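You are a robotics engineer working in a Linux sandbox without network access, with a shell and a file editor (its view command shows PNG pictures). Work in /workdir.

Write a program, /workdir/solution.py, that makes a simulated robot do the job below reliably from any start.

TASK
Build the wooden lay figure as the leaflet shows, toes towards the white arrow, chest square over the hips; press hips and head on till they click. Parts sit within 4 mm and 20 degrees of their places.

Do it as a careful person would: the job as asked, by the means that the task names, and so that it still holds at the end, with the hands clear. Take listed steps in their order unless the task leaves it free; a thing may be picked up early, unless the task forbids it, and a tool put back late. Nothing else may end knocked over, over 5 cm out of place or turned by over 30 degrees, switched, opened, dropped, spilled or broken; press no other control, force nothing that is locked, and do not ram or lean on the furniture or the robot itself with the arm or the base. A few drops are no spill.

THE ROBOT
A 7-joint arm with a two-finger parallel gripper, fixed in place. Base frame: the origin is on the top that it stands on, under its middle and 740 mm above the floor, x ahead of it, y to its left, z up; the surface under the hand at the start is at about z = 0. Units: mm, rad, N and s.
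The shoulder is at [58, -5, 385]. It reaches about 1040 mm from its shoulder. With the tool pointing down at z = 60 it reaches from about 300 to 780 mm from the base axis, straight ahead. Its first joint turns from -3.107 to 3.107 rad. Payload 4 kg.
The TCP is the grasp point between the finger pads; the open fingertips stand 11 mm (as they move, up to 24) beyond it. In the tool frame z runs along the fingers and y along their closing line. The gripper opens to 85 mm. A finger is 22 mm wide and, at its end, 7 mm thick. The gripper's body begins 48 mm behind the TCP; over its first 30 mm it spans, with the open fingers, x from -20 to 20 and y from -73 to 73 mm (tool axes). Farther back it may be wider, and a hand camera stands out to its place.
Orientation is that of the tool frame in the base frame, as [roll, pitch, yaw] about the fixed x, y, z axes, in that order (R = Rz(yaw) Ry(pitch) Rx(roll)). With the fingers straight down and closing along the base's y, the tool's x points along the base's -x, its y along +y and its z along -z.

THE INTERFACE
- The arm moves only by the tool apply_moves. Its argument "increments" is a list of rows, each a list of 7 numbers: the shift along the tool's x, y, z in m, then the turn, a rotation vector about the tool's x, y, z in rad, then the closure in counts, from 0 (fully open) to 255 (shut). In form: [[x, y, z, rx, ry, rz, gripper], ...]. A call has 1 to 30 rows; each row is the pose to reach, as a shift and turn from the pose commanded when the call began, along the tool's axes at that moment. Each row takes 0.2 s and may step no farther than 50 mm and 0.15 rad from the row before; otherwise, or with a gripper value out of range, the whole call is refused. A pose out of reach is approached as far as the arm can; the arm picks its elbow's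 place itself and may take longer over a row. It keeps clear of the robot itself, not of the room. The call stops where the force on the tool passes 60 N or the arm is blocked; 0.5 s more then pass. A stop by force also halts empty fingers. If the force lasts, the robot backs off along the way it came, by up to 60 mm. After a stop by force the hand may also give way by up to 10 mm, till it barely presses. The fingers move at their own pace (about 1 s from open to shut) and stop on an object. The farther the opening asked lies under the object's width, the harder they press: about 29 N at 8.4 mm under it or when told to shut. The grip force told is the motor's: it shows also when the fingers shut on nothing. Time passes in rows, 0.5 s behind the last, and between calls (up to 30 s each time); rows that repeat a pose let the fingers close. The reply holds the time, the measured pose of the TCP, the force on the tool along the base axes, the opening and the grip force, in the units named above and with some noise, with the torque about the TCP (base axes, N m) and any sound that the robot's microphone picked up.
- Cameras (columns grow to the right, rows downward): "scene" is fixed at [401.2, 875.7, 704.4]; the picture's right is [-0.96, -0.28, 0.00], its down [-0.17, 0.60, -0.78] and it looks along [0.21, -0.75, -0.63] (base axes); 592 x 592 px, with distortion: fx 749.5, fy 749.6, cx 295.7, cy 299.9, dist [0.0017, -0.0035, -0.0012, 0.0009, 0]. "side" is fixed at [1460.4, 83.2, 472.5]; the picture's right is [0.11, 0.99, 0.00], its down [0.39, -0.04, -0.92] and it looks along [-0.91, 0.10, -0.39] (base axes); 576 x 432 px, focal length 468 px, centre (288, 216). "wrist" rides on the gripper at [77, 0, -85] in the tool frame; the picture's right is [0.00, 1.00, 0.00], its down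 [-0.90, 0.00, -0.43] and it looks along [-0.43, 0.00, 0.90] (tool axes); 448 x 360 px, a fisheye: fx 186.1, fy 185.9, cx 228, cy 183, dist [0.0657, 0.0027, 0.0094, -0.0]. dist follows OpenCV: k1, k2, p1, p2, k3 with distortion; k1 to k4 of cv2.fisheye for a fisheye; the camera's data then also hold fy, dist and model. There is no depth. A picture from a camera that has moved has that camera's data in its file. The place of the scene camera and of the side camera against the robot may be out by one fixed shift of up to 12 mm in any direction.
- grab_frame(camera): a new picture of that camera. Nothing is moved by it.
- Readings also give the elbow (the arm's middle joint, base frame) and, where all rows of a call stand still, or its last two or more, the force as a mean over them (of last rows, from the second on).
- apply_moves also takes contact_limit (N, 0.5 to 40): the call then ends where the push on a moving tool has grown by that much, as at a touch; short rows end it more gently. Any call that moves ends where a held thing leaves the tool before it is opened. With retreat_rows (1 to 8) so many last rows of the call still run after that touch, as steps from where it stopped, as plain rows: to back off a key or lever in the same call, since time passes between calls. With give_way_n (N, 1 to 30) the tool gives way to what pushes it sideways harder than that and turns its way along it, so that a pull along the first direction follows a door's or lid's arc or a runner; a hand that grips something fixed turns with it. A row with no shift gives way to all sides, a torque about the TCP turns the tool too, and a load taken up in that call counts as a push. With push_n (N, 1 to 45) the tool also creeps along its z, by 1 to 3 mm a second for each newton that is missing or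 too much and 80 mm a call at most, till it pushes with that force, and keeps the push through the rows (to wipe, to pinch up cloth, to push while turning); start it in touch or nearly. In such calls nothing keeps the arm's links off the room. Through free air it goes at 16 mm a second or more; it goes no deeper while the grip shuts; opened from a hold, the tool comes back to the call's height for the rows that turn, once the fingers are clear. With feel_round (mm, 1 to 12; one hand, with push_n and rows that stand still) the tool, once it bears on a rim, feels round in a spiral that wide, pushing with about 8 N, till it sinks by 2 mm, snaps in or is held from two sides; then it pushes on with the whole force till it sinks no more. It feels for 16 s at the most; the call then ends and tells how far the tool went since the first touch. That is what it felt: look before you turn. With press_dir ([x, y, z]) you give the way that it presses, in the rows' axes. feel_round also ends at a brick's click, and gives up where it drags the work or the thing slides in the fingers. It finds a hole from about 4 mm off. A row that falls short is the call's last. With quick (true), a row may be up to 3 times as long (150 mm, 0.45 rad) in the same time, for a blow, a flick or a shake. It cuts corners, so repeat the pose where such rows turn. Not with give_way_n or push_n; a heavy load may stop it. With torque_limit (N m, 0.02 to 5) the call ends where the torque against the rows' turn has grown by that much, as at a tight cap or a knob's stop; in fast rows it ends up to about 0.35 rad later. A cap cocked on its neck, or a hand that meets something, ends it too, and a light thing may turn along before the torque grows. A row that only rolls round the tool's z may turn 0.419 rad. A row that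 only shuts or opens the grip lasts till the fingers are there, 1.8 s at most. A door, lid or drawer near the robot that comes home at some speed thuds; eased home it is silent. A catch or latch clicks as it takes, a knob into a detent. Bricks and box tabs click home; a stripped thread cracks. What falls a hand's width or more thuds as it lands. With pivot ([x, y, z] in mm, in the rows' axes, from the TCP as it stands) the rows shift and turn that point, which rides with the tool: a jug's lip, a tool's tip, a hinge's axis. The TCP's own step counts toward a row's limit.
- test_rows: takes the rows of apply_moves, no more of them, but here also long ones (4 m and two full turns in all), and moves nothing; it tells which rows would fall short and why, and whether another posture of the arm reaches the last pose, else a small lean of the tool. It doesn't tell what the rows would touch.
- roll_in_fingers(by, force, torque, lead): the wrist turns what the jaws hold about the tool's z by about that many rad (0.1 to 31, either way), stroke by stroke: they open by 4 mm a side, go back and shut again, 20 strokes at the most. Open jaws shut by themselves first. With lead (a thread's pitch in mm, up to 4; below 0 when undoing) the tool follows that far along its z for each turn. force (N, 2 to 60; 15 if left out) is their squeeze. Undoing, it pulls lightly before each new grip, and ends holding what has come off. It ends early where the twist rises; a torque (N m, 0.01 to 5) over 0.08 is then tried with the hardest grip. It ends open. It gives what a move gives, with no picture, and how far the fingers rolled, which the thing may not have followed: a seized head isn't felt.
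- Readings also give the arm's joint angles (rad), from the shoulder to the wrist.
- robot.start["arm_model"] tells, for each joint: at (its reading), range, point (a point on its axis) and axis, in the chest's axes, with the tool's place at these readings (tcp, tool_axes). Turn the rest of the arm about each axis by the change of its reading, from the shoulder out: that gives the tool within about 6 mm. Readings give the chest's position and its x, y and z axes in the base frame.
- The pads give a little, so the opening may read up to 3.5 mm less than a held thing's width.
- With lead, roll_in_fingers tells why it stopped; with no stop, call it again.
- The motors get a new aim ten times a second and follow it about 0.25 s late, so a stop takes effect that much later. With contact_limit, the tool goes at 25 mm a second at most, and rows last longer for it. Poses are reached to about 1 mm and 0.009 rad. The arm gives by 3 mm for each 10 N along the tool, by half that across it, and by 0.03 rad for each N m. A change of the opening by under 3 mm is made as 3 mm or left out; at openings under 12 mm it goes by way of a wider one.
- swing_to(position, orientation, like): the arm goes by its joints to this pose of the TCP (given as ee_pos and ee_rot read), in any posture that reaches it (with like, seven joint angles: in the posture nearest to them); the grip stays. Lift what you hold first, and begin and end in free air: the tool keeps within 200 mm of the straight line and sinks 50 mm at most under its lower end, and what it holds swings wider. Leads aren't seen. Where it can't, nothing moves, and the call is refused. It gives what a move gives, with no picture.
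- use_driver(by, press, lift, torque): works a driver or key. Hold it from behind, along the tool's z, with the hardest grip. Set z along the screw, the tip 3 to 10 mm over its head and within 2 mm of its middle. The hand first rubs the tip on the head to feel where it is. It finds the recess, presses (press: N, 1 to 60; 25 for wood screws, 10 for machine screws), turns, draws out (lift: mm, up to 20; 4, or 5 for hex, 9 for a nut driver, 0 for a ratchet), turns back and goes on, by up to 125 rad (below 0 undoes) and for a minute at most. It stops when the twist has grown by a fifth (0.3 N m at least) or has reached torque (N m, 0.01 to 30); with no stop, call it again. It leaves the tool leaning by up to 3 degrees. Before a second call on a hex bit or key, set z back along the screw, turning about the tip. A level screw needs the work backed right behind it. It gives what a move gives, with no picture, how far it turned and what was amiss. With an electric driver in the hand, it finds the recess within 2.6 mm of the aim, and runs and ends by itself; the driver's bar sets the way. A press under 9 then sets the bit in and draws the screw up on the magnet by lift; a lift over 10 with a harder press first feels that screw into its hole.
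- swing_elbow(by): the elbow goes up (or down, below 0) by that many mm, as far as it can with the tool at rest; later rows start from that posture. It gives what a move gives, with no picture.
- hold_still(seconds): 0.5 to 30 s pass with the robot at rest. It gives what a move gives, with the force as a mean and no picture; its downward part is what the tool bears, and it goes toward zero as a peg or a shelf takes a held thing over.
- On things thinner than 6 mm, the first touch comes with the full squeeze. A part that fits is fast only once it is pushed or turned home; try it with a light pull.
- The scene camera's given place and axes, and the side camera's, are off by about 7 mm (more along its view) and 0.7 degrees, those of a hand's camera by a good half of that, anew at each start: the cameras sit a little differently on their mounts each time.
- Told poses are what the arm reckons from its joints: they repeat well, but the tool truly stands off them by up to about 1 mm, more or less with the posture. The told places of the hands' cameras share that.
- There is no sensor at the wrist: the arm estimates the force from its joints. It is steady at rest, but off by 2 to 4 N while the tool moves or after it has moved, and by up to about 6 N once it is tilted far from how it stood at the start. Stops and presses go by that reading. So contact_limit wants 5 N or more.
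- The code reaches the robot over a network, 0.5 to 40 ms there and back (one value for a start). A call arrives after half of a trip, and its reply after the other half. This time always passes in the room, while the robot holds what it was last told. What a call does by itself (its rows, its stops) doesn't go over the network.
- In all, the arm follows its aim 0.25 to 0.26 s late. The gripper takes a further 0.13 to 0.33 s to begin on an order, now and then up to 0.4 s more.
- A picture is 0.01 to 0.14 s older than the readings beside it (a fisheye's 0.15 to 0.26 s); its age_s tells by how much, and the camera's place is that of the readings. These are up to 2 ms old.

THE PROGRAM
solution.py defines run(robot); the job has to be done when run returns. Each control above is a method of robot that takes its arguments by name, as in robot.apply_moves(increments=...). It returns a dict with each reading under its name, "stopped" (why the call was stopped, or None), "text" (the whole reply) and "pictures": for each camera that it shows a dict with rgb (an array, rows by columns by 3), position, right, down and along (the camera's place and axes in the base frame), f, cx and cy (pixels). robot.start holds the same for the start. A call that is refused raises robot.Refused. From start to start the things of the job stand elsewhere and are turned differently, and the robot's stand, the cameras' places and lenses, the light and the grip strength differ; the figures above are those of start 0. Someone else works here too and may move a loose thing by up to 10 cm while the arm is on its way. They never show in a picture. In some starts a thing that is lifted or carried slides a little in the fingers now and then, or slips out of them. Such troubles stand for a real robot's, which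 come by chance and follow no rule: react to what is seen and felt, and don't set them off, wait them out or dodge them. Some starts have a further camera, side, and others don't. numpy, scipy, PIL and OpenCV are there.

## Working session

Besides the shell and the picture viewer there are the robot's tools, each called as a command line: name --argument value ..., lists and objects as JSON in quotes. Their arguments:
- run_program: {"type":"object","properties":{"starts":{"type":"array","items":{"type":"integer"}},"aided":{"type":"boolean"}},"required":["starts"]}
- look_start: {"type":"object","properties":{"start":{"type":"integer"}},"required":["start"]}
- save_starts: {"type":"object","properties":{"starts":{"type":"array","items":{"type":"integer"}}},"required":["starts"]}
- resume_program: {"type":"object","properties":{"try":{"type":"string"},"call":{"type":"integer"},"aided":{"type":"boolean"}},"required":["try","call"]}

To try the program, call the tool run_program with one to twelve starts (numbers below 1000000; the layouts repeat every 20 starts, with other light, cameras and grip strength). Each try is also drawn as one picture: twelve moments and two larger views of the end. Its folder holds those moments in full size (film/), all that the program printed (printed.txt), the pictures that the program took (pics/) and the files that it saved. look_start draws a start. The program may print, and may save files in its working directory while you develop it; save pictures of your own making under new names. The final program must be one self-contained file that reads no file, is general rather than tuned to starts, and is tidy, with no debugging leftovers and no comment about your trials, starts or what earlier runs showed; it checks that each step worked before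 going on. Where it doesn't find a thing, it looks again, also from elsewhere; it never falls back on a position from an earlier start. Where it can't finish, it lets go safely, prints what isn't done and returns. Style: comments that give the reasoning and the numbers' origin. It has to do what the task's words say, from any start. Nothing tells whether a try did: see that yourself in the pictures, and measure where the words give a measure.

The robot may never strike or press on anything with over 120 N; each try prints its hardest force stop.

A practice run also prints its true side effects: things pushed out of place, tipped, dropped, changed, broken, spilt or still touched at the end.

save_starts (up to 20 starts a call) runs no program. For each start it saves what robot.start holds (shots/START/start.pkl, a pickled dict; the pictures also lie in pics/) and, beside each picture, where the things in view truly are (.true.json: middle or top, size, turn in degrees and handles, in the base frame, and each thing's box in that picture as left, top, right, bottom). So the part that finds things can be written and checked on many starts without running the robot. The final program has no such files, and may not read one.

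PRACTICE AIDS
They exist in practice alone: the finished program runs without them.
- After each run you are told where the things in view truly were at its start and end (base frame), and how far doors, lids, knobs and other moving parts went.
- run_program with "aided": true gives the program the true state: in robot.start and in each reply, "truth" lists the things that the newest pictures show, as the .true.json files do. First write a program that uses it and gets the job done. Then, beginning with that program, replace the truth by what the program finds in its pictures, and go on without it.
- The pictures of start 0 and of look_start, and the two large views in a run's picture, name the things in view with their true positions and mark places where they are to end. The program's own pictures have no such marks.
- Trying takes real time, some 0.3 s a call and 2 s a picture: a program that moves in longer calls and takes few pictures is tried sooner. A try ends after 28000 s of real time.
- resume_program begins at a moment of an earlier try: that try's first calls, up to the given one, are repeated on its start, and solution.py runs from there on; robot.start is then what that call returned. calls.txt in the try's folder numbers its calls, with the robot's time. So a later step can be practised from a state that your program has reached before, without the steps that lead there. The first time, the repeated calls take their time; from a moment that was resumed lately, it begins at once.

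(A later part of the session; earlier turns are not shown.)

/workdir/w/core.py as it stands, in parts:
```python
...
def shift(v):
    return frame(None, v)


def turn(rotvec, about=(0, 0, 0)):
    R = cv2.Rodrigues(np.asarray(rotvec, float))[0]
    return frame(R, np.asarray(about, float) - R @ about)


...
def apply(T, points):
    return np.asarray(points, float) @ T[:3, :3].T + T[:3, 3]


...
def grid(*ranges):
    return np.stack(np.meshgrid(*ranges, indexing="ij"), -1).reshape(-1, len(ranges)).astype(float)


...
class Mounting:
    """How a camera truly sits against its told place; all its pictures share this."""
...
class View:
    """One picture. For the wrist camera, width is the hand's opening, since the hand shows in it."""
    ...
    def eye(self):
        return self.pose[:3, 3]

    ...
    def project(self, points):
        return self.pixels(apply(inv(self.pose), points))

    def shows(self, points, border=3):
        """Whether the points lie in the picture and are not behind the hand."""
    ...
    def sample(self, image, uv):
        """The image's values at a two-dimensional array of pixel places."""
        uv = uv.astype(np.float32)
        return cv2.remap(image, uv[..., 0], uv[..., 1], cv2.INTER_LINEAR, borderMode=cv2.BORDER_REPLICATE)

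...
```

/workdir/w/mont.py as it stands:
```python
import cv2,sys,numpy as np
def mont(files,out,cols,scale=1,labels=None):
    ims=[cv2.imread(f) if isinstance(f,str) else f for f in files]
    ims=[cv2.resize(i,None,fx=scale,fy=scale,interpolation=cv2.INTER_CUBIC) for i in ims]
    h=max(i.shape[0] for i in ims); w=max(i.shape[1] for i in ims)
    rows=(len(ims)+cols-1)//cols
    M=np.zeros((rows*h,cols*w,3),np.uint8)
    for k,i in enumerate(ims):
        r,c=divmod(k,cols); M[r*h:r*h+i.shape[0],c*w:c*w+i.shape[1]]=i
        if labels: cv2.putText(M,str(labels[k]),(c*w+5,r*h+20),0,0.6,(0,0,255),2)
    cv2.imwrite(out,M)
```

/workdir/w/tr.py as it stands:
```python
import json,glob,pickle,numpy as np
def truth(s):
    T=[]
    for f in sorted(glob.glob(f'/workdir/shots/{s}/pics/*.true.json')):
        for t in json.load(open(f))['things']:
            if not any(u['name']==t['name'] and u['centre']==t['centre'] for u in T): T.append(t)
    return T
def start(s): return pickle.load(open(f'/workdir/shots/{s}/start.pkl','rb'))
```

View /workdir/w/a.png

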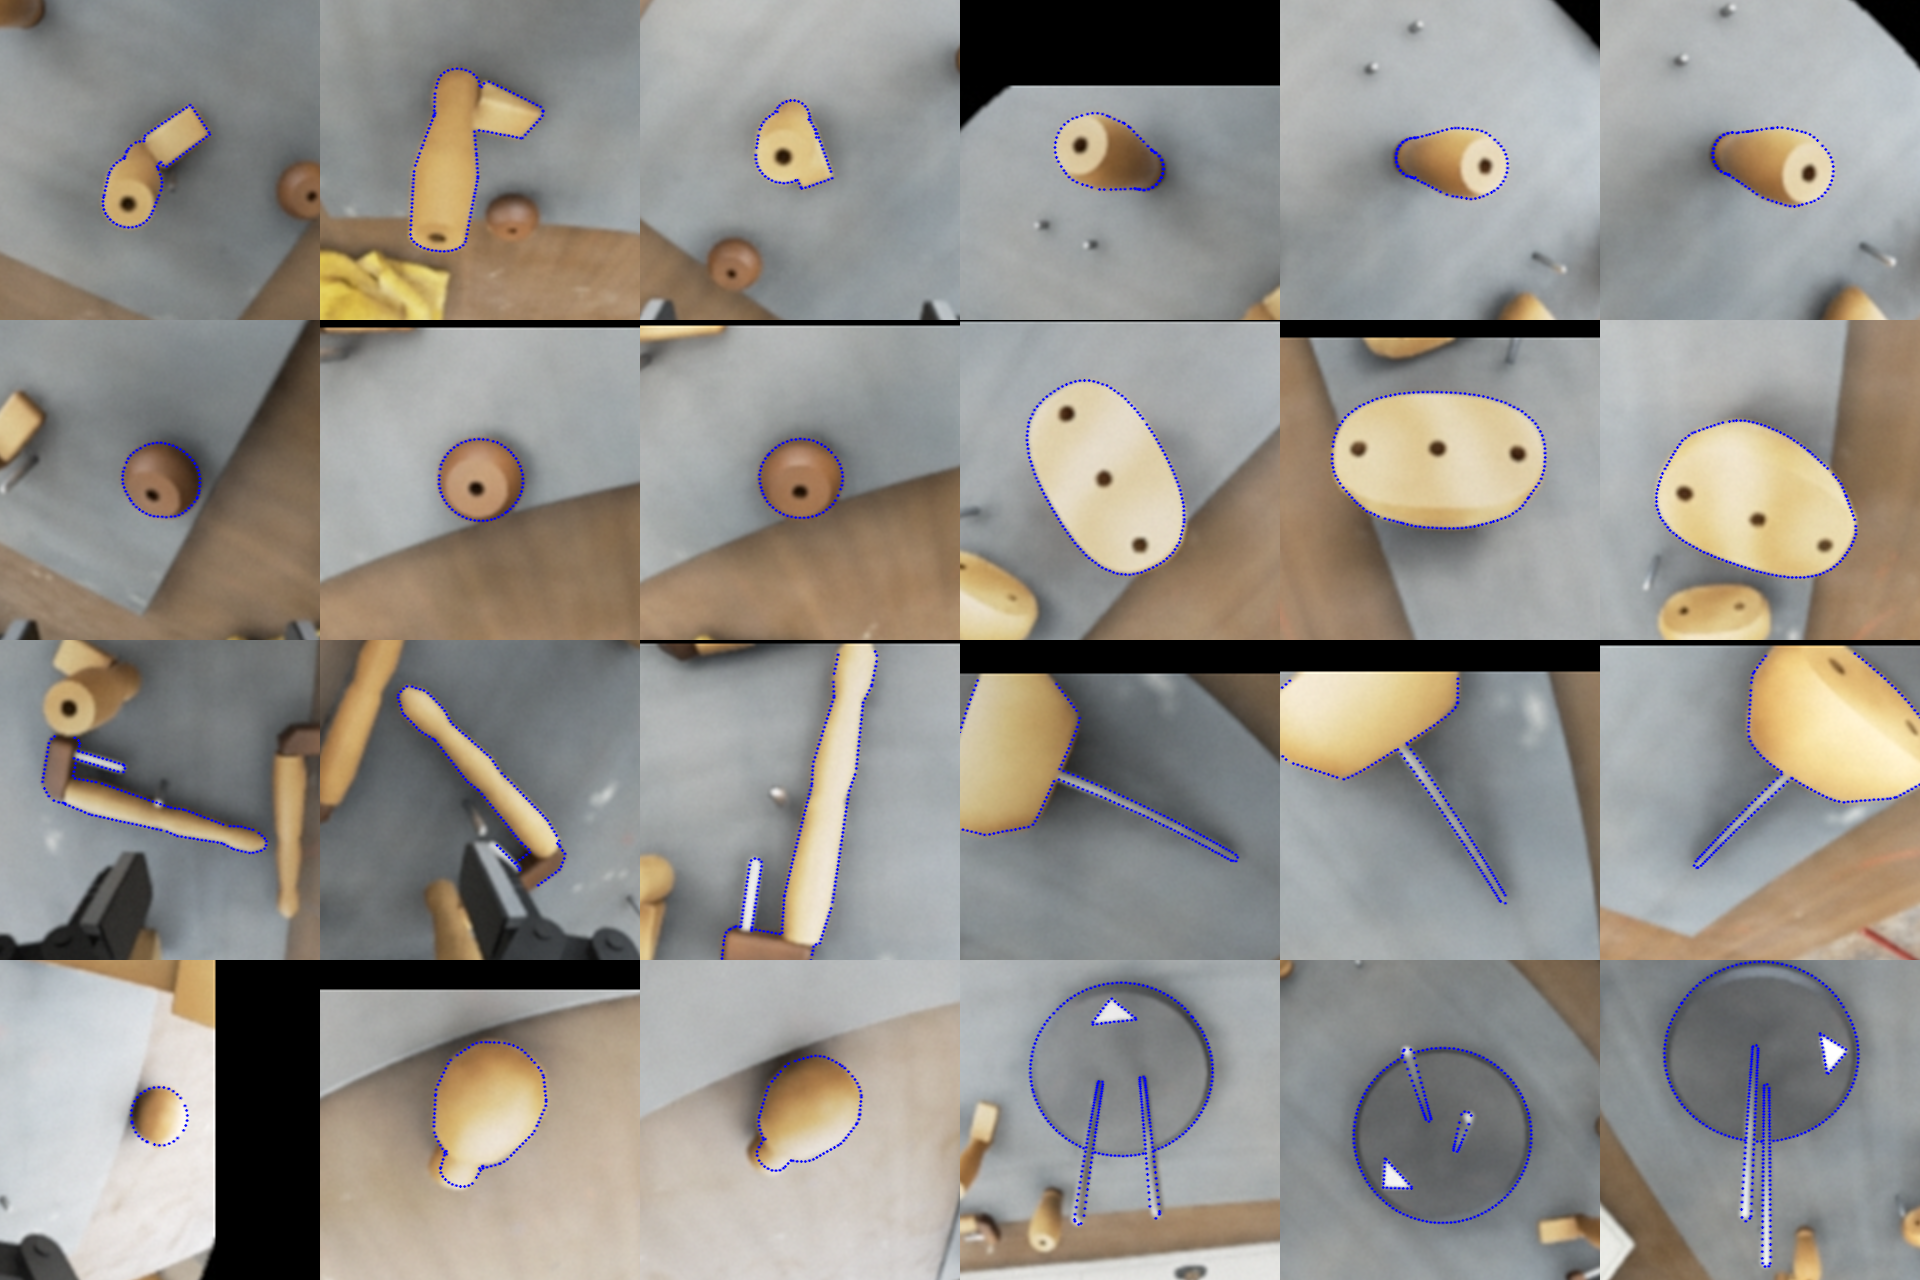

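```bash
cd /workdir/w; cat > geo.py <<'E'
from shp import *
from tr import start,truth as tru
from rect import views,V,truth
def ortho(w,F,z,x0,x1,y0,y1,s,step=20):
    g=grid(np.arange(y0,y1,1/s),np.arange(x0,x1,1/s)); H=len(np.arange(y0,y1,1/s))
    P=apply(F,np.c_[g[:,1],g[:,0],np.full(len(g),z)]).reshape(H,-1,3)
    im=w.sample(w.rgb,w.project(P))[...,::-1].copy(); o=im.copy()
    for x in range(-1000,1000,step):
        cv2.line(o,(int((x-x0)*s),0),(int((x-x0)*s),5000),(255,0,0) if x%100 else (0,0,255),1);cv2.line(o,(0,int((x-y0)*s)),(5000,int((x-y0)*s)),(255,0,0) if x%100 else (0,0,255),1)
    return cv2.addWeighted(im,.7,o,.3,0)
if __name__=='__main__':
  ims=[ortho(View(start(s)['pictures'][c],Mounting()),np.eye(4),100,-300,300,-300,300,.8) for s,c in((19,'scene'),(18,'scene'),(11,'scene'),(6,'side'))]
  ims=[(255*(i/255.)**.6).astype(np.uint8) for i in ims]
  F=shift([415.3,320.4,0])@turn(Z*np.pi/2)
  def bv(p,h): 
    return min([w for w in views if w.shows(apply(F,[p]))[0]],key=lambda w:np.linalg.norm(w.eye-apply(F,p)-Z*h))
  ims+=[ortho(bv(p,h),F,p[2],p[0]-120,p[0]+120,p[1]-120,p[1]+120,2) for p,h in(([-200,0,9],150),([-200,-50,9],200),([160,0,9],150),([220,-60,9],150),([260,40,109],150),([260,40,9],150))]
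  w=View(start(14)['pictures']['scene'],Mounting())
  ims.append(ortho(w,F,9,-340,340,-340,340,.7));ims.append(ortho(w,F,109,140,380,-80,160,2))
  mont(ims,'a.png',4)
E
python3 geo.py
```

```text
(no output)
```

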